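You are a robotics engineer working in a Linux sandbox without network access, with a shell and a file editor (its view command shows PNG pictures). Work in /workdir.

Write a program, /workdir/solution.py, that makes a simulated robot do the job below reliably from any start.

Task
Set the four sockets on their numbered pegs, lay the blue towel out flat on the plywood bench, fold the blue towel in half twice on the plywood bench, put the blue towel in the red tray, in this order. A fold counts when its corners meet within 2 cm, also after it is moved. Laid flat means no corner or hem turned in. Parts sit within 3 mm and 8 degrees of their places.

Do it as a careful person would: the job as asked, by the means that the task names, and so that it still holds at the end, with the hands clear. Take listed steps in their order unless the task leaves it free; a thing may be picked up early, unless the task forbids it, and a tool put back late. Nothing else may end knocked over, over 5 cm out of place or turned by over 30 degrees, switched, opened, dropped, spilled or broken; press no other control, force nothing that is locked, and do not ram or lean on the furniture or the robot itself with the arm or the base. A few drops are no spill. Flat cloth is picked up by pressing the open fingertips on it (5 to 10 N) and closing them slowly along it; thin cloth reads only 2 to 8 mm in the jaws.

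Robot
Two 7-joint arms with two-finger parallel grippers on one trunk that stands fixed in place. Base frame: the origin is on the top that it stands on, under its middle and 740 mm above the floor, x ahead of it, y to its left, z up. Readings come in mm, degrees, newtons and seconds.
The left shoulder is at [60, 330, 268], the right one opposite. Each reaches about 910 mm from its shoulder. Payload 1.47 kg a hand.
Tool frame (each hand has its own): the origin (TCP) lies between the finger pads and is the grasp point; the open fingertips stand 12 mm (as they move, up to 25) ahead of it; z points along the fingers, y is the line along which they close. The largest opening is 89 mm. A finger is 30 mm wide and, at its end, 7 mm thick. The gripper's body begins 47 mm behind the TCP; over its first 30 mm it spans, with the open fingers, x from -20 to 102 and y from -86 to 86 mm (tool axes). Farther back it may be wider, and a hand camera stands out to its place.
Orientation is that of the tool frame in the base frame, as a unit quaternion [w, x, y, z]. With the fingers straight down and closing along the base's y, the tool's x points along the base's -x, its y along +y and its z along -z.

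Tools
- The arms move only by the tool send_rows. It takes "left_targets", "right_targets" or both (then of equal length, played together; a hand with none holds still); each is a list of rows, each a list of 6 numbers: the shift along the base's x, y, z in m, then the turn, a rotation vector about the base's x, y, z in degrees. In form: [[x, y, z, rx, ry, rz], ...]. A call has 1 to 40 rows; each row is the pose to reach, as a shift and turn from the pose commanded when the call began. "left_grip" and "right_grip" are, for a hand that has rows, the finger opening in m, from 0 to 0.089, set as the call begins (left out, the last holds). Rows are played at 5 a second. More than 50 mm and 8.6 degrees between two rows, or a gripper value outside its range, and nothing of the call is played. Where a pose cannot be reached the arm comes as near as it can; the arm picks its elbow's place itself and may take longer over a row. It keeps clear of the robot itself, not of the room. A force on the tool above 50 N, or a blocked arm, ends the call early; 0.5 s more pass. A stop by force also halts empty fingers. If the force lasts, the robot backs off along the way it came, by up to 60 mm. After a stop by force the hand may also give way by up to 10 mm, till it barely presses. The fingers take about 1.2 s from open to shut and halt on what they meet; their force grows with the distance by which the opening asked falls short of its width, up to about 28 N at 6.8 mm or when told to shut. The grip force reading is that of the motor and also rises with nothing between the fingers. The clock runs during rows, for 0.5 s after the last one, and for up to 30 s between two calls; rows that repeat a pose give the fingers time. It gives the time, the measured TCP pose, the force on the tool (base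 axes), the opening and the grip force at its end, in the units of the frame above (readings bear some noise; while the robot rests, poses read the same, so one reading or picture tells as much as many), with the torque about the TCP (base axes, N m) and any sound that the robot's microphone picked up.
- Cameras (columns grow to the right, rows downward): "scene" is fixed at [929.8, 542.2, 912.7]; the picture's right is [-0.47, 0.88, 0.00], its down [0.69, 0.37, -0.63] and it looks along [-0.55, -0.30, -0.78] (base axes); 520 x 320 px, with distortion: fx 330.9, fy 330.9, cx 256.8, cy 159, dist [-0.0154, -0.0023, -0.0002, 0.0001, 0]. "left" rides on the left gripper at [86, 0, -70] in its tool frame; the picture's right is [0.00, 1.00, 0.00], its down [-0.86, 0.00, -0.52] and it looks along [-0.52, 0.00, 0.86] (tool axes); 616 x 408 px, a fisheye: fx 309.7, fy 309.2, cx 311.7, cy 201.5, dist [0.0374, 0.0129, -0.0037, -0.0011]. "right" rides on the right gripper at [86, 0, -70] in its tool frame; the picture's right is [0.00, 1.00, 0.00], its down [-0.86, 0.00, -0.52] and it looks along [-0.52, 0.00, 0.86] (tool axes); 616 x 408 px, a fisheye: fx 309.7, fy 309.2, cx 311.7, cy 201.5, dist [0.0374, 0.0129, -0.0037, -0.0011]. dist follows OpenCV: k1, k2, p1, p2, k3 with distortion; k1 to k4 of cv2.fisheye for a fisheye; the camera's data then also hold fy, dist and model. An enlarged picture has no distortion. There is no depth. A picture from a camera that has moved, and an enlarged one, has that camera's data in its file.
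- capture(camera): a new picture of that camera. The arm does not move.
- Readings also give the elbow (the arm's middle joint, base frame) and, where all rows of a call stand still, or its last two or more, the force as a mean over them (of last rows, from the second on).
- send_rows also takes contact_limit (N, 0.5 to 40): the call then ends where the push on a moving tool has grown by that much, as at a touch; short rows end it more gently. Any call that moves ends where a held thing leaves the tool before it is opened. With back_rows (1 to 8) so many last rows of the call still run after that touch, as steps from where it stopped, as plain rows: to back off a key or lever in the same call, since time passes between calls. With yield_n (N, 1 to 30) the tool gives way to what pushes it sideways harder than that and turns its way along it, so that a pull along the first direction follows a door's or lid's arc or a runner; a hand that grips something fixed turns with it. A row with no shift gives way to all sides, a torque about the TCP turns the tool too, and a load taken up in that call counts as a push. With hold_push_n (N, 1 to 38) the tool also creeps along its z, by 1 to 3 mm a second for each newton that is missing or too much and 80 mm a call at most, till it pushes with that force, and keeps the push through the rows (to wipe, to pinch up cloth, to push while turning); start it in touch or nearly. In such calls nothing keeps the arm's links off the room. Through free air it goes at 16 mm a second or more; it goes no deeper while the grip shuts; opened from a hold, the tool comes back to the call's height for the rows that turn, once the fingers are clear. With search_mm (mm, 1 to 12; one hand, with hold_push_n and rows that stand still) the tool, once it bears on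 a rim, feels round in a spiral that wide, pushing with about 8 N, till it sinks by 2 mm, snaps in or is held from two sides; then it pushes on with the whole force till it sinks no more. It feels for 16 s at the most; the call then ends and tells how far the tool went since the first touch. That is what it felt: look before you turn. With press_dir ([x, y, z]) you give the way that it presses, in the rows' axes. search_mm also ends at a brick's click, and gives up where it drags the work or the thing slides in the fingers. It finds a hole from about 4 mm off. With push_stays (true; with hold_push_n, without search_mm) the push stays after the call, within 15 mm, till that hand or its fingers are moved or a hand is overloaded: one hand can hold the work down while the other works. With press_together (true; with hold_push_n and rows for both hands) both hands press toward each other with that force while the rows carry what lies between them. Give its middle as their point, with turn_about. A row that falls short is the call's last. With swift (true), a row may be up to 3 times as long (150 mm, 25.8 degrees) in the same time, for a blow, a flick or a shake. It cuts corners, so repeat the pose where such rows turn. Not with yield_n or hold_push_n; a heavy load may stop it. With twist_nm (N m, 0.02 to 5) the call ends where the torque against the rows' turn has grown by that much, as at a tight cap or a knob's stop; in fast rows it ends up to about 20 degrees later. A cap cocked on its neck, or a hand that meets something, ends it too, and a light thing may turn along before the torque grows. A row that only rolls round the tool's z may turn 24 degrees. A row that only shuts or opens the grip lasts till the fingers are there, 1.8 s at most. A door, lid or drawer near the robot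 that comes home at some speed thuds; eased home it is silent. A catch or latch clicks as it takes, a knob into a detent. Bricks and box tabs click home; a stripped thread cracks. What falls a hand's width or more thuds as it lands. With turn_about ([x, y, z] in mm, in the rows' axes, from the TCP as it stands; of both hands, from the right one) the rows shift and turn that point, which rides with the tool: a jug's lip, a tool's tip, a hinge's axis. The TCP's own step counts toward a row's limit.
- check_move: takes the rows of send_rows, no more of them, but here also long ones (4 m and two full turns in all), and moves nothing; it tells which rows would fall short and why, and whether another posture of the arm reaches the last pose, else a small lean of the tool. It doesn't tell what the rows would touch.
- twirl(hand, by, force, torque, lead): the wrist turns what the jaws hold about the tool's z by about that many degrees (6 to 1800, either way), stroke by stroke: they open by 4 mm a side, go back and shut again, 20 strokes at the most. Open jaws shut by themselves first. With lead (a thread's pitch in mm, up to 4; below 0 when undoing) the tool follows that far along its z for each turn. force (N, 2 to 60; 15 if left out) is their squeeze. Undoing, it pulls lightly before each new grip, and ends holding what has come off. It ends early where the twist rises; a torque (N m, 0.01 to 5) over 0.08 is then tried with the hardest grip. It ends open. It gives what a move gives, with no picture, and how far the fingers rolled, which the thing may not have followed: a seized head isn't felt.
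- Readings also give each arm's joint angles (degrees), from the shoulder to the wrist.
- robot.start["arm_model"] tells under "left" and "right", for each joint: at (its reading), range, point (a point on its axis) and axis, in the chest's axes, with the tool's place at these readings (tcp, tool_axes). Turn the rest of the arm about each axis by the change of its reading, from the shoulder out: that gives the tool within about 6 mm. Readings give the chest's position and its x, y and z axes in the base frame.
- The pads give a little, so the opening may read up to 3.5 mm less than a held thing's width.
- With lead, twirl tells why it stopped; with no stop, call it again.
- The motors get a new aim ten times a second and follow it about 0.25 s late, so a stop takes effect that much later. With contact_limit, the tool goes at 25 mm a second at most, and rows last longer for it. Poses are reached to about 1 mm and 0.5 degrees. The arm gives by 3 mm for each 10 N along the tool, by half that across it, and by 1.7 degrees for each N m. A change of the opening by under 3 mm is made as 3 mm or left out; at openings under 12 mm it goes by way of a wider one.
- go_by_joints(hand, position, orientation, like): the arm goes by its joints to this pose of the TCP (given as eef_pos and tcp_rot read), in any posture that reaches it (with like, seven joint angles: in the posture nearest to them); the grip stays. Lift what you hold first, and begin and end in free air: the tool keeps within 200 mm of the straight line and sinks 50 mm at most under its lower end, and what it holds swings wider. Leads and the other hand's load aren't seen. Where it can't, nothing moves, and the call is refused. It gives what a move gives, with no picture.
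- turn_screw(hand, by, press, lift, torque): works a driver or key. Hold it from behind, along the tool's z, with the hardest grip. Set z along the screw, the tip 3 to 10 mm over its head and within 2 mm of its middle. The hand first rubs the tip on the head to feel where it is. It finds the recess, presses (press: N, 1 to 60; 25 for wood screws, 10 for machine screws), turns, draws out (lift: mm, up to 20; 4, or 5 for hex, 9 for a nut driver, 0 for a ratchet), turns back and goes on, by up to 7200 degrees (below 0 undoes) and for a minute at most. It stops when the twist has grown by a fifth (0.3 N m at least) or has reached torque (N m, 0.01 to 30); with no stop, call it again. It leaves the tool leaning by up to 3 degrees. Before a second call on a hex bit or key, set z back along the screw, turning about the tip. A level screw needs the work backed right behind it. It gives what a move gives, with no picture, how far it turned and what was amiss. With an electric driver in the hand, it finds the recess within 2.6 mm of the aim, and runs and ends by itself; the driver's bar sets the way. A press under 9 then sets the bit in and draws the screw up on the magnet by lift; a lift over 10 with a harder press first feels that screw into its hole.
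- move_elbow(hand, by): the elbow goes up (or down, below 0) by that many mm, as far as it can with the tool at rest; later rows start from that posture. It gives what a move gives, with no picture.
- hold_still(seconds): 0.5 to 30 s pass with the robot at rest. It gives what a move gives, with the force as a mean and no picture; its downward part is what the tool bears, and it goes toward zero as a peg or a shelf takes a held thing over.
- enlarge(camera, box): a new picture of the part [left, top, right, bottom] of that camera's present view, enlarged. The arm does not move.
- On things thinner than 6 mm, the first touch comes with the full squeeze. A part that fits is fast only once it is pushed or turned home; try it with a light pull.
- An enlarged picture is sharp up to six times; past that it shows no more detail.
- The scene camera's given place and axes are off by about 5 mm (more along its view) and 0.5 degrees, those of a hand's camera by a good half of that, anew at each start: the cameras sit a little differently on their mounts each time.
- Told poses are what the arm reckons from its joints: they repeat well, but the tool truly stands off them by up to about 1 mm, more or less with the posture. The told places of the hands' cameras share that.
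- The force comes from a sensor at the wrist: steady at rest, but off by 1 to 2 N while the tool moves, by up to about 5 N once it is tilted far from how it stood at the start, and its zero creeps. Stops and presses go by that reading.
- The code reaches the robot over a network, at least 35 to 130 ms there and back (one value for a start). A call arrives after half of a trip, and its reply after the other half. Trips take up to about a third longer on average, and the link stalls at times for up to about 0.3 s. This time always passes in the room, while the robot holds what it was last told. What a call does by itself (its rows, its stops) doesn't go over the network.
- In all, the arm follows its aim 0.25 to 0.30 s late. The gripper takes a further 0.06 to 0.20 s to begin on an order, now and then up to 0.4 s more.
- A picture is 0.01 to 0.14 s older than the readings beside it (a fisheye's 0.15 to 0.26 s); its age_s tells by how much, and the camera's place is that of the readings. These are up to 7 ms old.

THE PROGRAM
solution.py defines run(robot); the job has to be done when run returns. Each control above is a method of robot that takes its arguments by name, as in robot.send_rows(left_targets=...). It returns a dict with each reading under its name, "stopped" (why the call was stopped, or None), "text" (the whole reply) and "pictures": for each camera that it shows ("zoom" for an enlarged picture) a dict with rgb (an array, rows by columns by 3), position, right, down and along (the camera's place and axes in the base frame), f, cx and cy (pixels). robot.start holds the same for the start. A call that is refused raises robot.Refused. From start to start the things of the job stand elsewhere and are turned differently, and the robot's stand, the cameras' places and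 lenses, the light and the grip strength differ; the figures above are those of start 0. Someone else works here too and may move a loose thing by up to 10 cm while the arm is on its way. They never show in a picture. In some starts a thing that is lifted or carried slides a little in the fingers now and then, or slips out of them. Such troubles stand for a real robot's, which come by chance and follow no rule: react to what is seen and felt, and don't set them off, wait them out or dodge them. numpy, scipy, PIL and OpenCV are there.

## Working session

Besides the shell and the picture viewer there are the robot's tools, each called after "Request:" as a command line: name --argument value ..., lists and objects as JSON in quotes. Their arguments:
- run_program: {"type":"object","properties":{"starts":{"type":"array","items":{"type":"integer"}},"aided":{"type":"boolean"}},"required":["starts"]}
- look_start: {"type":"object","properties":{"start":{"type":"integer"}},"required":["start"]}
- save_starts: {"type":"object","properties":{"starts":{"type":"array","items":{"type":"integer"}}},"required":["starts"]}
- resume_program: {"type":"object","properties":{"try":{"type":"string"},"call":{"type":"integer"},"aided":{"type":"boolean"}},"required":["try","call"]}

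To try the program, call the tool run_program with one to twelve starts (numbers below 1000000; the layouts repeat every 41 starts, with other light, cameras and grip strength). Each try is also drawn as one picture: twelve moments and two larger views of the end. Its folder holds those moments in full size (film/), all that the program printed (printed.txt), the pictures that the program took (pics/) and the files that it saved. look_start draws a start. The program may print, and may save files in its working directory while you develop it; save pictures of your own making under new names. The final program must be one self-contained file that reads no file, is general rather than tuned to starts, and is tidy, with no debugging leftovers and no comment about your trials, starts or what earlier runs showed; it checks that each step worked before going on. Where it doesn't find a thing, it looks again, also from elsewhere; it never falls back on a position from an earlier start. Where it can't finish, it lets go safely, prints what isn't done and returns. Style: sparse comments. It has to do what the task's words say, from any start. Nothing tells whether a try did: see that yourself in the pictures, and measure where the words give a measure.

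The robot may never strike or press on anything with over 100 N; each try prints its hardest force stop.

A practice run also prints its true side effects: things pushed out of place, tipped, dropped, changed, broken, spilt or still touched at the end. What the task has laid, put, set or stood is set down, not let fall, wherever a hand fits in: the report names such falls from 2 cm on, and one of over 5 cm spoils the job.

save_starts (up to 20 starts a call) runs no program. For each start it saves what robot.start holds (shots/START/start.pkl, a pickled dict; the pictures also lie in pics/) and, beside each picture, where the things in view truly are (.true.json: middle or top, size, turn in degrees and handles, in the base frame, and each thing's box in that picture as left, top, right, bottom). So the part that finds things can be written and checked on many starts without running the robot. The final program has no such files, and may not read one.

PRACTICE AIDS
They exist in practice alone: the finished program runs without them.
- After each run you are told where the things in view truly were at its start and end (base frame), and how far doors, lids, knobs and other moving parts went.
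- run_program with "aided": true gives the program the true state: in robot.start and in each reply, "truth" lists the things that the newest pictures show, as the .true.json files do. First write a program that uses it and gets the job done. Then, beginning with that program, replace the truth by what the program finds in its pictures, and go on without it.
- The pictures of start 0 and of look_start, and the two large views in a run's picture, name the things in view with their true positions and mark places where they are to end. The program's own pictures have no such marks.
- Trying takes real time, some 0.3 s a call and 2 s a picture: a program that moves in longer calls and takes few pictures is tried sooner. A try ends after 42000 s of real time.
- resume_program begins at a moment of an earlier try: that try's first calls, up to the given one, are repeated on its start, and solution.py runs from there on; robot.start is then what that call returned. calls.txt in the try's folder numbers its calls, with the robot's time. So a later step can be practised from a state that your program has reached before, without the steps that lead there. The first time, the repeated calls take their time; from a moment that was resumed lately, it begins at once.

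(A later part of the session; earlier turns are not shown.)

```bash
cd /workdir && ls && wc -l src/*.py && cat src/base.py src/arms.py
```

```text
__pycache__
b.sh
exp
last.sh
lib.py
mk.sh
pics
runs
shots
solution.py
src
start0
t_col.py
t_fing.py
t_geo.py
t_rail.py
t_sock.py
tmp
tools.py
  174 src/arms.py
  160 src/base.py
   92 src/bench.py
   81 src/dbg.py
   38 src/edges.py
   84 src/eyes.py
  344 src/sockets.py
  262 src/things.py
 1235 total
import copy
import itertools
import math

import cv2
import numpy as np
from scipy import ndimage, optimize
from scipy.spatial.transform import Rotation

HANDS = ("left", "right")
OPEN = 89.0
UP = np.array([0.0, 0.0, 1.0])


class Trouble(Exception):
    pass


def other(hand):
    return "right" if hand == "left" else "left"


def wrap(angle, period=360.0):
    return (angle + period / 2) % period - period / 2


def unit(v):
    v = np.asarray(v, float)
    return v / max(np.linalg.norm(v), 1e-9)


def heading(v):
    return math.degrees(math.atan2(v[1], v[0]))


def toward(angle):
    return np.array([math.cos(math.radians(angle)), math.sin(math.radians(angle))])


def at(xy, z):
    return np.array([xy[0], xy[1], z], float)


def dist(a, b):
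    return float(np.linalg.norm(np.asarray(a, float) - np.asarray(b, float)))


def across(v):
    return np.array([-v[1], v[0]])


def pose(xy, z, yaw, lean=(0.0, 0.0)):
    """Position, heading of the camera side, and the level direction (degrees long) in which the fingers swing."""
    return np.array([xy[0], xy[1], z, yaw, lean[0], lean[1]], float)


def swing(lean):
    return Rotation.from_rotvec([lean[1], -lean[0], 0.0], degrees=True)


def tool_rot(p):
    return swing(p[4:]) * Rotation.from_euler("ZX", [p[3], 180.0], degrees=True)


def pose_of(pos, rot, near_yaw):
    fingers = rot.apply(UP)
    lean = unit(fingers[:2]) * math.degrees(math.acos(np.clip(-fingers[2], -1, 1)))
    yaw = heading((swing(lean).inv() * rot).apply([1, 0, 0]))
    return pose(pos, pos[2], near_yaw + wrap(yaw - near_yaw), lean)


def pitched(xy, z, yaw, pitch):
    return pose(xy, z, yaw, pitch * toward(yaw))


def raised(p, by):
    return p + [0, 0, by, 0, 0, 0]


class Picture:
    def __init__(self, data):
        self.data = data
        self.rgb = np.ascontiguousarray(data["rgb"]).astype(np.uint8)
        self.pos = np.array(data["position"], float)
        self.axes = np.array([data["right"], data["down"], data["along"]], float)
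        self.f = np.array([data["f"], data.get("fy", data["f"])], float)
        self.c = np.array([data["cx"], data["cy"]], float)
        self.model = data.get("model")
        self.k = np.array(data.get("dist", np.zeros(5)), float)
        self.h, self.w = self.rgb.shape[:2]

    def project(self, points):
        q = (np.asarray(points, float) - self.pos) @ self.axes.T
        k = self.k
        if self.model == "fisheye":
            r = np.maximum(np.hypot(q[..., 0], q[..., 1]), 1e-9)
            t = np.arctan2(r, q[..., 2])
            t2 = t * t
            bent = t * (1 + t2 * (k[0] + t2 * (k[1] + t2 * (k[2] + t2 * k[3]))))
            uv = q[..., :2] * (np.where(t < 1.4, bent, 9.0) / r)[..., None]
        else:
            uv = q[..., :2] / np.maximum(q[..., 2:], 1e-3)
            r2 = np.minimum((uv ** 2).sum(-1, keepdims=True), 2.0)
            uv = uv * (1 + r2 * (k[0] + r2 * k[1]))
        return uv * self.f + self.c

    def rays(self, pixels):
        uv = (np.asarray(pixels, float) - self.c) / self.f
        bent = np.maximum(np.linalg.norm(uv, axis=-1, keepdims=True), 1e-9)
        k, t = self.k, bent
        for _ in range(8):
            t2 = t * t
            if self.model == "fisheye":
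                t = bent / (1 + t2 * (k[0] + t2 * (k[1] + t2 * (k[2] + t2 * k[3]))))
            else:
                t = bent / (1 + t2 * (k[0] + t2 * k[1]))
        if self.model != "fisheye":
            t = np.arctan(t)
        return np.concatenate([uv / bent * np.sin(t), np.cos(t)], -1) @ self.axes

    def on_plane(self, pixels, z):
        d = self.rays(pixels)
        return self.pos + d * ((z - self.pos[2]) / np.minimum(d[..., 2:], -1e-3))

    def shows(self, points, margin=0):
        uv = self.project(points)
        return ((uv >= margin) & (uv <= np.array([self.w, self.h]) - 1 - margin)).all(-1)

    def sample(self, points, image):
        uv = self.project(points).astype(np.float32)
        return cv2.remap(image, uv[..., 0], uv[..., 1], cv2.INTER_LINEAR)

    def placed(self, pos, axes):
        twin = copy.copy(self)
        twin.pos, twin.axes = pos, axes
        return twin

    def nudged(self, error):
        """Corrected by a shift along the camera's own axes and a roll."""
        turn = Rotation.from_rotvec(error[3] * self.axes[2], degrees=True)
        return self.placed(self.pos + error[:3] @ self.axes, turn.apply(self.axes))


class Grid:
    """A raster on the bench: columns along x, rows along y."""

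    def __init__(self, centre, half, step):
        self.step = step
        self.shape = tuple(int(2 * h / step) + 1 for h in np.broadcast_to(half, 2)[::-1])
        self.origin = np.asarray(centre[:2], float) - (np.array(self.shape[::-1]) - 1) * step / 2

    def points(self, z=0.0):
        v, u = np.indices(self.shape)
        return np.dstack([self.origin[0] + u * self.step, self.origin[1] + v * self.step, np.full(self.shape, z)])

    def xy(self, cells):
        return self.origin + np.asarray(cells, float) * self.step

    def cells(self, xy):
        return (np.asarray(xy, float)[..., :2] - self.origin) / self.step
class Arms:
    """Both arms in absolute terms. Yaw is not wrapped, so that it follows the last joint."""

    def __init__(self, robot):
        self.robot = robot
        self.now = {}
        self.aim = {}
        self.moving = False
        self.note(robot.start)
        model = robot.start["arm_model"]
        self.shoulder = {h: np.array(model[h]["point"][0]) + robot.start["chest position"] for h in HANDS}
        for hand in HANDS:
            sign = -np.sign(model[hand]["axis"][0][2])
            self.aim[hand] = pose(self.pos(hand), 0, self.azimuth(hand, self.pos(hand)) + sign * self.joints(hand)[6])
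            self.settle(hand)

    def note(self, reply):
        self.now.update({k: v for k, v in reply.items() if k != "pictures"})
        return reply

    def pos(self, hand):
        return np.array(self.now[hand + "_eef_pos"], float)

    def rot(self, hand):
        w, x, y, z = self.now[hand + "_tcp_rot"]
        return Rotation.from_quat([x, y, z, w])

    def force(self, hand):
        return np.array(self.now[hand + "_wrist_force"], float)

    def width(self, hand):
        return float(self.now[hand + "_grip_width"])

    def joints(self, hand):
        return np.array(self.now[hand + "_joint angles"], float)

    def outward(self, hand, xy):
        return unit(np.asarray(xy[:2]) - self.shoulder[hand][:2])

    def azimuth(self, hand, xy):
        return heading(self.outward(hand, xy))

    def radius(self, hand, xy):
        return dist(xy[:2], self.shoulder[hand][:2])

    def stretch(self, hand, p):
        """Distance from the shoulder to the wrist."""
        wrist = p[:3] + swing(p[4:]).apply(at(-76 * self.outward(hand, p), 247))
        return dist(wrist, self.shoulder[hand])

    def strain(self, hand, p):
        """How awkward a pose is for the arm."""
        twist, stretch = abs(p[3] - self.azimuth(hand, p)), self.stretch(hand, p)
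        if twist > 155 or not 130 < stretch < 665:
            return math.inf
        return ((twist / 100) ** 2 + (max(0, 190 - stretch) / 25) ** 2 + (max(0, stretch - 570) / 40) ** 2
                + math.hypot(*p[4:]) / 30)

    def reaching(self, hand, xy, z, yaw=None):
        """Fingers as nearly down as the arm's length allows."""
        yaw = self.aim[hand][3] if yaw is None else yaw
        out = self.outward(hand, xy)
        sense = 1 if self.stretch(hand, pose(xy, z, yaw)) > 400 else -1
        for lean in range(0, 64, 3):
            p = pose(xy, z, yaw, sense * lean * out)
            if 165 < self.stretch(hand, p) < 620:
                break
        return p

    def settle(self, hand):
        """Take the measured pose as the commanded one."""
        self.aim[hand] = pose_of(self.pos(hand), self.rot(hand), self.aim[hand][3])

    def easy_yaw(self, hand, xy, yaw, period=360.0):
        """The equivalent of yaw that keeps the last joint nearest its middle."""
        middle = self.azimuth(hand, xy)
        return middle + wrap(yaw - middle, period)

    def here(self, hand, xy=None, z=None, yaw=None, lean=None):
        now = self.aim[hand]
        return pose(now if xy is None else xy, now[2] if z is None else z,
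                    now[3] if yaw is None else yaw, now[4:] if lean is None else lean)

    def rows(self, hand, poses):
        start = self.aim[hand]
        back = tool_rot(start).inv()
        return [[float(v) for v in np.r_[(p[:3] - start[:3]) / 1000, (tool_rot(p) * back).as_rotvec(degrees=True)]]
                for p in poses]

    def send(self, tracks, grips=None, **options):
        """One call; tracks maps a hand to its poses, row by row. Tells whether it was cut short."""
        for hand, poses in tracks.items():
            options[hand + "_targets"] = self.rows(hand, poses)
        for hand, opening in (grips or {}).items():
            options[hand + "_grip"] = float(np.clip(opening, 0, OPEN)) / 1000
        reply = self.note(self.robot.send_rows(**options))
        self.moving = True
        halt = reply["stopped"] or next((key for key in reply if "out of reach" in key), None)
        for hand, poses in tracks.items():
            self.aim[hand] = np.array(poses[-1], float)
            if halt or "hold_push_n" in options:
                self.settle(hand)
        return halt

    def tracks(self, ways, speed):
        """Rows through the way points of each hand, leg by leg in step."""
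        here = {h: self.aim[h] for h in ways}
        tracks = {h: [] for h in ways}
        for leg in range(len(next(iter(ways.values())))):
            count = 0
            for h in ways:
                step = ways[h][leg] - here[h]
                count = max(count, math.ceil(np.linalg.norm(step[:3]) / min(speed / 5, 48) - 0.01),
                            math.ceil((abs(step[3]) + np.linalg.norm(step[4:])) / 8.4 - 0.01))
            for h in ways:
                tracks[h] += list(np.linspace(here[h], ways[h][leg], count + 1)[1:])
                here[h] = ways[h][leg]
        return {h: t or [ways[h][-1]] for h, t in tracks.items()}

    def way(self, start, goal, z):
        """Up to height z, round the trunk and the arms' feet, and down."""
        a, b = raised(start, max(0, z - start[2])), raised(goal, max(0, z - goal[2]))
        points = [a]
        for share, end in ((0.3, a), (0.7, b)):
            if end[0] < 230 and dist(a[:2], b[:2]) > 100:
                points.append(np.r_[230, end[1:3], (a + share * (b - a))[3:]])
        return points + [b, goal]

    def possible(self, ways):
        here = {h: self.aim[h] for h in ways}
        tracks = {h: [] for h in ways}
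        for leg in zip(*ways.values()):
            if all(np.allclose(p, here[h]) for h, p in zip(ways, leg)):
                continue
            count = 1 + int(max(np.abs(p - here[h])[3:].sum() for h, p in zip(ways, leg)) / 60)
            for h, p in zip(ways, leg):
                tracks[h] += list(np.linspace(here[h], p, count + 1)[1:])
                here[h] = p
        if not any(tracks.values()):
            return True
        try:
            reply = self.robot.check_move(**{h + "_targets": self.rows(h, t) for h, t in tracks.items()})
        except self.robot.Refused:
            return False
        return not any("fall short" in key for key in reply)

    def attempt(self, ways, speed=240.0, grips=None, **options):
        tracks = self.tracks(ways, speed)
        while True:
            total = len(next(iter(tracks.values())))
            count = 1
            while count < min(40, total) and all(
                    np.abs(t[count][3:] - self.aim[h][3:]).sum() < 170 for h, t in tracks.items()):
                count += 1
            halt = self.send({h: t[:count] for h, t in tracks.items()}, grips, **options)
            if halt or count == total:
                return halt
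            tracks, grips = {h: t[count:] for h, t in tracks.items()}, None

    def follow(self, ways, **options):
        halt = self.attempt(ways, **options)
        if halt:
            raise Trouble("a move was cut short: " + halt)

    def move(self, hand, *way, grip=None, **options):
        self.follow({hand: list(way)}, grips=None if grip is None else {hand: grip}, **options)

    def grip(self, hands, opening, rows=1, **options):
        hands = [hands] if isinstance(hands, str) else hands
        return self.send({h: [self.aim[h]] * rows for h in hands}, {h: opening for h in hands}, **options)

    def wait(self, seconds):
        self.note(self.robot.hold_still(seconds=seconds))
        self.moving = False
```

```bash
cd /workdir && cat src/sockets.py src/bench.py
```

```text
TRAVEL = 170.0
GRIP_Z = 36.0
PITCHES = (0, -12, -24, 14)
# Where a hand stands (x, y, z, yaw) to see the bench; the right hand's is the mirror image.
VIEWS = ((330, 520, 400, -90), (480, 220, 360, 0), (330, 260, 400, 90))
MORE_VIEWS = ((420, 200, 260, -70), (300, 150, 230, 0), (520, 330, 300, 50), (240, 570, 260, 90))


class Worker:
    def __init__(self, robot):
        self.arms = Arms(robot)
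        self.eyes = Eyes(self.arms)
        self.bench = Bench()
        self.done = []

    def side(self, hand):
        return 1 if hand == "left" else -1

    def go(self, hand, goal, grip=None):
        self.arms.move(hand, *self.arms.way(self.arms.aim[hand], goal, TRAVEL), grip=grip)

    def rest(self, hand):
        return pose((200, 620 * self.side(hand)), 300, 60 * self.side(hand))

    def park(self, hand):
        if dist(self.arms.aim[hand], self.rest(hand)) > 5:
            self.go(hand, self.rest(hand))

    def survey(self, views):
        arms, shots = self.arms, {h: [] for h in HANDS}
        for x, y, z, yaw in views:
            ways = {}
            for hand in HANDS:
                xy = (x, y * self.side(hand))
                goal = pose(xy, z, yaw * self.side(hand), 12 * arms.outward(hand, xy))
                ways[hand] = [arms.here(hand, z=max(arms.aim[hand][2], 230)), goal]
            arms.attempt(ways, grips={h: OPEN for h in HANDS})
            for hand in HANDS:
                shots[hand].append(self.eyes.take(hand))
        for hand in HANDS:
            if hand not in self.eyes.error:
                self.eyes.learn(hand, shots[hand])
        return [self.eyes.develop(hand, shot) for hand in HANDS for shot in shots[hand]]


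class SocketSetter:
    def __init__(self, worker):
        self.worker, self.arms, self.eyes, self.bench = worker, worker.arms, worker.eyes, worker.bench
        self.seated = set()
        self.busy = None
        self.rail_seen = False

    def set_all(self):
        bench = self.bench
        pictures = self.worker.survey(VIEWS)
        bench.rail = Rail.spot(pictures)
        if bench.rail is None:
            pictures += self.worker.survey(MORE_VIEWS)
            bench.rail = Rail.spot(pictures)
        if bench.rail is None:
            raise Trouble("the pegs were not found")
        bench.draw(pictures)
        self.pictures = pictures
        for k in range(4):
            for xy in bench.candidates(pictures, k)[:1]:
                bench.sockets[k] = Socket(k, at(xy, 0))
        self.measure_rail()
        for k in 2 * list(range(4)):
            for _ in range(5):
                if k not in self.seated:
                    self.step(k)
        if len(self.seated) < 4:
            raise Trouble("not on its peg: socket " + ", ".join(str(SIZES[k]) for k in range(4) if k not in self.seated))

    def step(self, k):
        """Finds the socket and brings it one move nearer to its peg."""
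        socket = self.locate(k)
        if socket is None:
            return
        self.bench.sockets[k] = socket
        if self.sits(socket):
            self.seated.add(k)
            return
        lying = socket.tilt > 45
        for moves in (self.standing_up, self.rolling_out) if lying else (self.onto_peg, self.passing_on):
            plan = self.choose(socket, moves(socket))
            if plan:
                self.transfer(socket, *plan, to_peg=moves == self.onto_peg)
                return

    def sits(self, socket):
        return (dist(socket.foot[:2], self.bench.rail.peg(socket.k)) < 3.5 and socket.tilt < 5
                and abs(socket.foot[2] - RAIL_TOP) < 2.5)

    def use(self, hand):
        self.worker.park(other(hand))
        self.busy = hand

    def switching(self, hand):
        return 0.8 if self.busy == other(hand) else 0.0

    def look_from(self, xy, z, then=None):
        """Brings a hand over xy, best one that also reaches the next place."""
        arms, options = self.arms, []
        for hand in HANDS:
            onward = 0 if then is None else min(
                [9.0] + [arms.strain(hand, pitched(then, 48, arms.azimuth(hand, then), p)) for p in PITCHES])
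            for turn, pitch in itertools.product(range(-120, 121, 30), PITCHES[:3]):
                p = pitched(xy, z, arms.azimuth(hand, xy) + turn, pitch)
                cost = arms.strain(hand, raised(p, GRIP_Z - z)) + onward + self.switching(hand) + self.crowding(p, OPEN)
                options.append((min(cost, 20 + arms.strain(hand, p)) + abs(p[3] - arms.aim[hand][3]) / 400, hand, p))
        for cost, hand, p in sorted(options, key=lambda o: o[0])[:25]:
            if cost < math.inf:
                self.use(hand)
                if arms.possible({hand: arms.way(arms.aim[hand], p, TRAVEL)}):
                    self.worker.go(hand, p, grip=OPEN)
                    return hand
        return None

    def measure_rail(self):
        bench = self.bench
        for k in (1.5, 0.5, 2.5):
            hand = self.look_from(bench.rail.peg(k), 190)
            if hand:
                picture = self.eyes.zoom(hand, at(bench.rail.middle, RAIL_TOP), 115)
                guess = Rail.spot([picture]) or bench.rail
                rail, matched = guess.refined(picture, range(4), (5, 3, 1.5, 0.8), (9, 9, 5, 1))
                if matched >= 4:
                    bench.rail = rail
                    return

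    def locate(self, k):
        bench, tried = self.bench, []
        last = bench.sockets[k].middle[:2] if k in bench.sockets else None

        def places():
            if last is not None:
                yield last
                hand = self.look_from(last, 280)
                if hand:
                    yield from bench.candidates([self.eyes.look(hand)], k)[:2]
            for views in (VIEWS[1:], MORE_VIEWS):
                self.busy = None
                yield from bench.candidates(self.worker.survey(views), k)[:3]

        for xy in places():
            for _ in range(2):
                hand = self.look_from(xy, 115, bench.rail.peg(k))
                socket = hand and Socket.find(self.eyes.zoom(hand, at(xy, 15), 48), k, xy)
                if not socket:
                    break
                if dist(socket.middle[:2], xy) < 22:
                    return socket
                xy = socket.middle[:2]
        return None

    def crowding(self, p, opening, without=None):
        """A cost for coming near things; without bound where the hand would touch them."""
        points = p[:3] + tool_rot(p).apply(hand_points(opening))
        if (points[:, 2] - self.bench.height(points[:, :2], without)).min() < 1.5:
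            return math.inf
        snug = (points[:, 2] < self.bench.height(points[:, :2], without, 9) + 8).mean()
        trunk = np.linalg.norm(points[:, :2], axis=1).min()
        return 15 * snug + (max(0, 95 - trunk) / 25) ** 2

    def yaws(self, hand, xy, yaw, period):
        easy = self.arms.easy_yaw(hand, xy, yaw, period)
        return [easy + n * period for n in range(-int(150 / period + 0.5), int(150 / period + 0.5) + 1)]

    def onto_peg(self, socket):
        rail = self.bench.rail
        peg = rail.peg(socket.k)
        for hand, pitch in itertools.product(HANDS, PITCHES):
            z = GRIP_Z + abs(pitch) / 12
            for yaw in self.yaws(hand, socket.foot, socket.yaw(), 15):
                ends = self.yaws(hand, peg, yaw + rail.yaw - socket.yaw(), 90)
                yield (hand, pitched(socket.foot, socket.foot[2] + z, yaw, pitch), 2 * socket.radius, 14,
                       [pitched(peg, RAIL_TOP + z, end, pitch) for end in ends])

    def passing_on(self, socket):
        """To a place that the other hand reaches as well."""
        places = self.bench.clearing(socket.k, np.array([300.0, 0.0]))
        for hand, pitch in itertools.product(HANDS, PITCHES + (-32, 28)):
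            z = GRIP_Z + abs(pitch) / 12
            for yaw, spare in itertools.product(self.yaws(hand, socket.foot, 0, 15), (14, 6)):
                yield (hand, pitched(socket.foot, socket.foot[2] + z, yaw, pitch), 2 * socket.radius, spare,
                       [pitched(xy, z, self.arms.azimuth(hand, xy), pitch) for xy in places[:3]])

    def standing_up(self, socket):
        """Taken aslant by its sides and swung through a quarter turn."""
        places = self.bench.clearing(socket.k, socket.middle[:2])
        floor = max(0, socket.middle[2] - socket.radius)
        for hand, (turn, pitch, after) in itertools.product(HANDS, ((0, -30, 60), (180, 60, -30))):
            z = floor + 3 + 24 * math.cos(math.radians(pitch)) + 15 * abs(math.sin(math.radians(pitch)))
            yaw = self.arms.easy_yaw(hand, socket.middle, heading(socket.axis) + turn)
            grasp = pitched(socket.foot + 33 * socket.axis, z, yaw, pitch)
            ends = [pitched(xy + math.copysign(z - socket.middle[2], turn - 1) * toward(end), 33, end, after)
                    for xy in places for end in self.yaws(hand, xy, 0, 45)]
            yield hand, grasp, 2 * socket.radius, 14, ends

    def rolling_out(self, socket):
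        """Taken from above by its sides or its ends and laid where it can be stood up."""
        places = self.bench.clearing(socket.k, socket.middle[:2] + [40, 0])
        floor = max(0, socket.middle[2] - socket.radius)
        for hand, turn, pitch in itertools.product(HANDS, (0, 90, 180, 270), (0, -15)):
            yaw = self.arms.easy_yaw(hand, socket.middle, heading(socket.axis) + turn)
            for shift, spare in itertools.product((0, -7, 7, -13, 13) + (() if turn % 180 else (-21, 21)), (12, 6)):
                xy = socket.middle[:2] + (shift - 24 * math.sin(math.radians(pitch))) * toward(yaw)
                z = 27.5 + abs(pitch) / 5
                ends = [pitched(p, z, self.arms.easy_yaw(hand, p, self.arms.azimuth(hand, p) + turn + a), pitch)
                        for p in places[:4] if dist(p, xy) > 30 for a in (-60, 0, 60)]
                yield hand, pitched(xy, floor + z, yaw, pitch), LENGTH if turn % 180 else 2 * socket.radius, spare, ends

    def carry_way(self, socket, grasp, end, width, over):
        """From the grasp to just over the end, high enough to clear what stands between."""
        arms, rot = self.arms, tool_rot(grasp)
        skin = [socket.foot + d * socket.axis + socket.rot.apply(at(socket.radius * toward(a), 0))
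                for a in range(0, 360, 30) for d in (0, LENGTH / 2, LENGTH)]
        points = np.r_[hand_points(width), rot.inv().apply(skin - grasp[:3])]
        level = arms.way(grasp, end, 999)[:-1]
        z = max(grasp[2] + 25, end[2] + over)
        for a, b in zip(level, level[1:]):
            for p in np.linspace(a, b, 3 + int(dist(a[:2], b[:2]) / 12)):
                spots = tool_rot(p).apply(points)
                z = max(z, 8 + (self.bench.height(p[:2] + spots[:, :2], socket.k, 8) - spots[:, 2]).max())
        return arms.way(grasp, raised(end, over), z)

    def choose(self, socket, moves):
        arms, options, known = self.arms, [], {}

        def cost(hand, p, opening):
            key = (hand, opening, *np.round(p, 1))
            if key not in known:
                known[key] = arms.strain(hand, p)
                if known[key] < math.inf:
                    known[key] += self.crowding(p, opening, socket.k)
            return known[key]

        for hand, grasp, width, spare, ends in moves:
            first = cost(hand, grasp, width + spare) + self.switching(hand) + abs(grasp[3] - arms.aim[hand][3]) / 400
            first += 6 / spare + dist(grasp[:2], socket.middle[:2]) / 20
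            for end in ends if first < math.inf else ():
                total = first + cost(hand, end, width + 8) + abs(end[3] - grasp[3]) / 300 + dist(end[:2], grasp[:2]) / 400
                if total < math.inf:
                    options.append((total, hand, grasp, width, spare, end))
        refused = set()
        for _, hand, grasp, width, spare, end in sorted(options, key=lambda o: o[0]):
            keys = (hand, *np.round(grasp)), (hand, *np.round(end))
            if len(refused) > 24:
                break
            if refused.isdisjoint(keys):
                self.use(hand)
                way = arms.way(arms.aim[hand], grasp, self.hop(hand, grasp))
                if not arms.possible({hand: way}):
                    refused.add(keys[0])
                elif not arms.possible({hand: way + self.carry_way(socket, grasp, end, width, 40) + [end]}):
                    refused.add(keys[1])
                else:
                    return hand, grasp, width, spare, end
        return None

    def hop(self, hand, goal):
        return 115 if dist(self.arms.aim[hand][:2], goal[:2]) < 60 else TRAVEL

    def transfer(self, socket, hand, grasp, width, spare, end, to_peg):
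        arms, k = self.arms, socket.k
        arms.move(hand, *arms.way(arms.aim[hand], raised(grasp, 30), self.hop(hand, grasp)), grip=width + spare)
        if not arms.attempt({hand: [grasp]}, contact_limit=8) or arms.pos(hand)[2] < grasp[2] + 3:
            arms.grip(hand, 0)
            if abs(arms.width(hand) - width) < 3:
                grasp = arms.aim[hand]
                way = self.carry_way(socket, grasp, end, width, 40 if to_peg else 15)
                if not arms.attempt({hand: way}, speed=150) and arms.width(hand) > width - 4:
                    socket = self.moved(socket, grasp, arms.aim[hand])
                    if to_peg:
                        self.insert(socket, hand)
                    else:
                        self.set_down(hand, end)
                    socket = self.moved(socket, way[-1], arms.aim[hand])
                else:
                    self.set_down(hand, raised(arms.aim[hand], -way[0][2]), only_if_held=True)
                    socket = Socket(k, at(arms.aim[hand], 0))
        self.bench.sockets[k] = socket
        arms.grip(hand, max(arms.width(hand) + 8, width + 8))
        arms.move(hand, arms.here(hand, z=115))
        if to_peg and dist(socket.foot[:2], self.bench.rail.peg(k)) < 6:
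            picture = self.eyes.zoom(hand, at(self.bench.rail.peg(k), 30), 40)
            seen, mark = Socket(k, at(self.bench.rail.peg(k), RAIL_TOP)).fitted(picture, (2.5, 1.2, 0.6), (3, 3, 2), (2, 2, 0.01))
            if mark > 0.55 and self.sits(seen):
                self.bench.sockets[k] = seen
                self.seated.add(k)

    def moved(self, socket, old, new):
        return socket.carried(tool_rot(new) * tool_rot(old).inv(), old[:3], new[:3])

    def set_down(self, hand, end, only_if_held=False):
        if not only_if_held or self.arms.width(hand) > 15 and self.arms.force(hand)[2] < -0.3:
            self.arms.attempt({hand: [raised(end, -4)]}, contact_limit=3)

    def held(self, socket, hand, picture):
        """Its pose in the fingers, where it may have slid or tipped."""
        rot, tcp = self.arms.rot(hand), self.arms.pos(hand)
        jaws = rot.apply([0, 1, 0])
        socket = Socket(socket.k, socket.foot - ((socket.foot - tcp) @ jaws) * jaws, socket.rot)
        best, mark = socket.fitted(picture, (1.5, 0.8, 0.5), (0.8, 0.8, 0.5), (0.7, 0.7, 0.01))
        patches = [m[2] for m in marks(picture, socket.k, socket.foot[2] + 10) if dist(m[0], socket.foot[:2]) < 30]
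        for tip, drop in itertools.product((0, -7, 7, -15, 15, -25, 25), (0, 6, 12)) if patches else ():
            if mark > 0.8:
                break
            guess = socket.carried(Rotation.from_rotvec(tip * jaws, degrees=True), socket.middle, socket.middle - drop * UP)
            guess = guess.band_match(picture, max(patches, key=len))[0]
            guess, score = guess.fitted(picture, (3, 1.5, 0.8, 0.5), (4, 4, 4), (5, 5, 0.01))
            if score > mark + 0.03:
                best, mark = guess, score
        return best if mark > 0.5 else socket

    def insert(self, socket, hand):
        arms, bench, k = self.arms, self.bench, socket.k
        over = arms.aim[hand]
        for _ in range(3):
            picture = self.eyes.zoom(hand, (socket.middle + at(bench.rail.peg(k), RAIL_TOP)) / 2, 55)
            socket = self.held(socket, hand, picture)
            bare = [j for j in range(4) if j not in self.seated]
            rail, matched = bench.rail.refined(picture, bare, (2.5, 1.2, 0.6), (3, 3, 0.4, 0.7))
            if matched:
                bench.rail = rail
            upright = Rotation.align_vectors([UP], [socket.axis])[0]
            spin = wrap(bench.rail.yaw - heading((upright * socket.rot).apply([1, 0, 0])), 90)
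            turn = Rotation.from_euler("z", spin, degrees=True) * upright
            now = arms.aim[hand]
            home = at(bench.rail.peg(k), RAIL_TOP + bench.rail.lift) + turn.apply(now[:3] - socket.foot)
            home = pose_of(home, turn * tool_rot(now), now[3])
            if arms.attempt({hand: [raised(home, 36), raised(home, 18)]}, speed=80):
                return
            arms.attempt({hand: [raised(home, -4)]}, contact_limit=12)
            if arms.pos(hand)[2] > home[2] + 2:
                arms.send({hand: [arms.aim[hand]] * 3}, hold_push_n=14, search_mm=4, press_dir=[0, 0, -1])
            if arms.pos(hand)[2] < home[2] + 2.5 or arms.attempt({hand: [arms.here(hand, z=over[2]), over]}, speed=80):
                return
            socket = self.moved(socket, now, over)
        xy = bench.clearing(k, over[:2])[0]
        end = pose(xy, home[2] - RAIL_TOP, home[3], home[4:])
        if not arms.attempt({hand: self.carry_way(socket, over, end, 2 * socket.radius, 15)}, speed=150):
            self.set_down(hand, end)
def fingertip(opening):
    return 25 - 13 * (opening / OPEN) ** 2.6


def hand_points(opening):
    """The hand's outside, in tool axes."""
    steps = ((0, 0), (7, 0), (7, 9), (13, 19), (13, 32), (23, 42), (38, 58))
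    fingers = [(x, side * (opening / 2 + out), fingertip(opening) - back)
               for x in np.linspace(-15, 15, 5) for out, back in steps for side in (1, -1)]
    blocks = (((-20, 20), (-45, -15, 15, 45), (-47,)), ((-38, 38), (-45, -15, 15, 45), (-70, -100, -150, -210)),
              ((-72,), (-25, 0, 25), (-85, -105, -125)), ((55, 75, 102), (-18, 0, 18), (-52, -85)))
    return np.array(fingers + [p for block in blocks for p in itertools.product(*block)], float)


class Bench:
    """What is known to stand on the bench, as seen from above."""

    def __init__(self):
        self.grid = Grid((350, 0), (600, 950), 5)
        self.rail, self.sockets = None, {}

    def votes(self, pictures, kind, z):
        """In how many pictures each cell at height z is of that kind."""
        points, total = self.grid.points(z), 0
        for picture in pictures:
            steep = np.linalg.norm(points[..., :2] - picture.pos[:2], axis=2) < 1.9 * (picture.pos[2] - z)
            total = total + steep * picture.sample(points, kind(picture).astype(np.float32))
        return total

    def draw(self, pictures):
        wood = self.votes(pictures, woody, 0) > 0.6
        self.wood = ndimage.binary_opening(wood, np.ones((3, 3)))
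        self.cloth = self.largest((self.votes(pictures, clothy, 10) > 0.6) & ~wood)
        self.tray = self.largest((self.votes(pictures, lambda p: dyed(p, 0), 15) > 0.6) & ~wood)
        self.relief = ndimage.grey_dilation(np.maximum(55.0 * self.cloth, 30.0 * self.tray), 3)

    def largest(self, mask):
        """The largest broad patch that lies within the plywood's outline."""
        hull = cv2.convexHull(cv2.findNonZero(self.wood.astype(np.uint8)))
        inside = cv2.fillConvexPoly(np.zeros(mask.shape, np.uint8), hull, 1) > 0
        labels, count = ndimage.label(ndimage.binary_opening(mask & inside, np.ones((5, 5))))
        return ndimage.binary_fill_holes(labels == 1 + np.argmax(np.bincount(labels.ravel(), minlength=2)[1:]))

    def lookup(self, raster, xy):
        cells = np.clip(np.rint(self.grid.cells(xy)).astype(int), 0, np.array(raster.shape[::-1]) - 1)
        return raster[cells[..., 1], cells[..., 0]]

    def height(self, xy, without=None, margin=2.0):
        top = np.maximum(self.lookup(self.relief, xy), RAIL_TOP * (self.rail.gap(xy) < margin))
        discs = [(self.rail.peg(k), 7, PEG_TOP) for k in range(4)]
        for k, socket in self.sockets.items():
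            if k != without:
                z = socket.middle[2] + (LENGTH / 2 if socket.tilt < 30 else socket.radius)
                discs += [(socket.middle[:2] + d * socket.axis[:2], socket.radius + 0.5, z) for d in (-14, 0, 14)]
        centres, radii, heights = (np.array(v) for v in zip(*discs))
        inside = ((xy[..., None, :] - centres) ** 2).sum(-1) < (radii + margin) ** 2
        return np.maximum(top, (inside * heights).max(-1))

    def candidates(self, pictures, k):
        """Where the k-th socket may be, likeliest first."""
        spots = []
        ring = 38 * np.array([toward(a) for a in range(0, 360, 20)])
        for picture in pictures:
            for xy, area, _ in marks(picture, k, 10):
                if (dist(xy, self.rail.tag(k)) > 16 and self.lookup(self.wood, xy + ring).mean() > 0.25
                        and not self.lookup(self.tray, xy)):
                    weight = min(area, 150) * (0.1 if self.lookup(self.cloth, xy) else 1)
                    spots.append((xy - 0.6 * RADII[k] * unit(picture.pos[:2] - xy), weight))
        found = []
        while spots:
            support = [sum(w for b, w in spots if dist(a, b) < 20) for a, _ in spots]
            middle = spots[int(np.argmax(support))][0]
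            near = [spot for spot in spots if dist(spot[0], middle) < 20]
            found.append(np.average([xy for xy, _ in near], 0, [w for _, w in near]))
            spots = [spot for spot in spots if dist(spot[0], middle) > 35]
        return found

    def clearing(self, k, near):
        """Open places on the bench, roomy and close ones first."""
        cells = self.grid.points()[::6, ::6, :2].reshape(-1, 2)
        filled = ndimage.binary_closing(self.wood, np.ones((11, 11)))
        room = self.lookup(ndimage.distance_transform_edt(filled) * self.grid.step, cells)
        room = np.minimum(room, self.rail.gap(cells))
        for j, socket in self.sockets.items():
            if j != k:
                room = np.minimum(room, np.linalg.norm(cells - socket.middle[:2], axis=1) - 20)
        worth = 5 * np.minimum(room, 80) - np.linalg.norm(cells - near, axis=1)
        places = []
        for i in np.argsort(-worth):
            if room[i] > 45 and len(places) < 6 and all(dist(cells[i], p) > 70 for p in places):
                places.append(cells[i])
        return places
```

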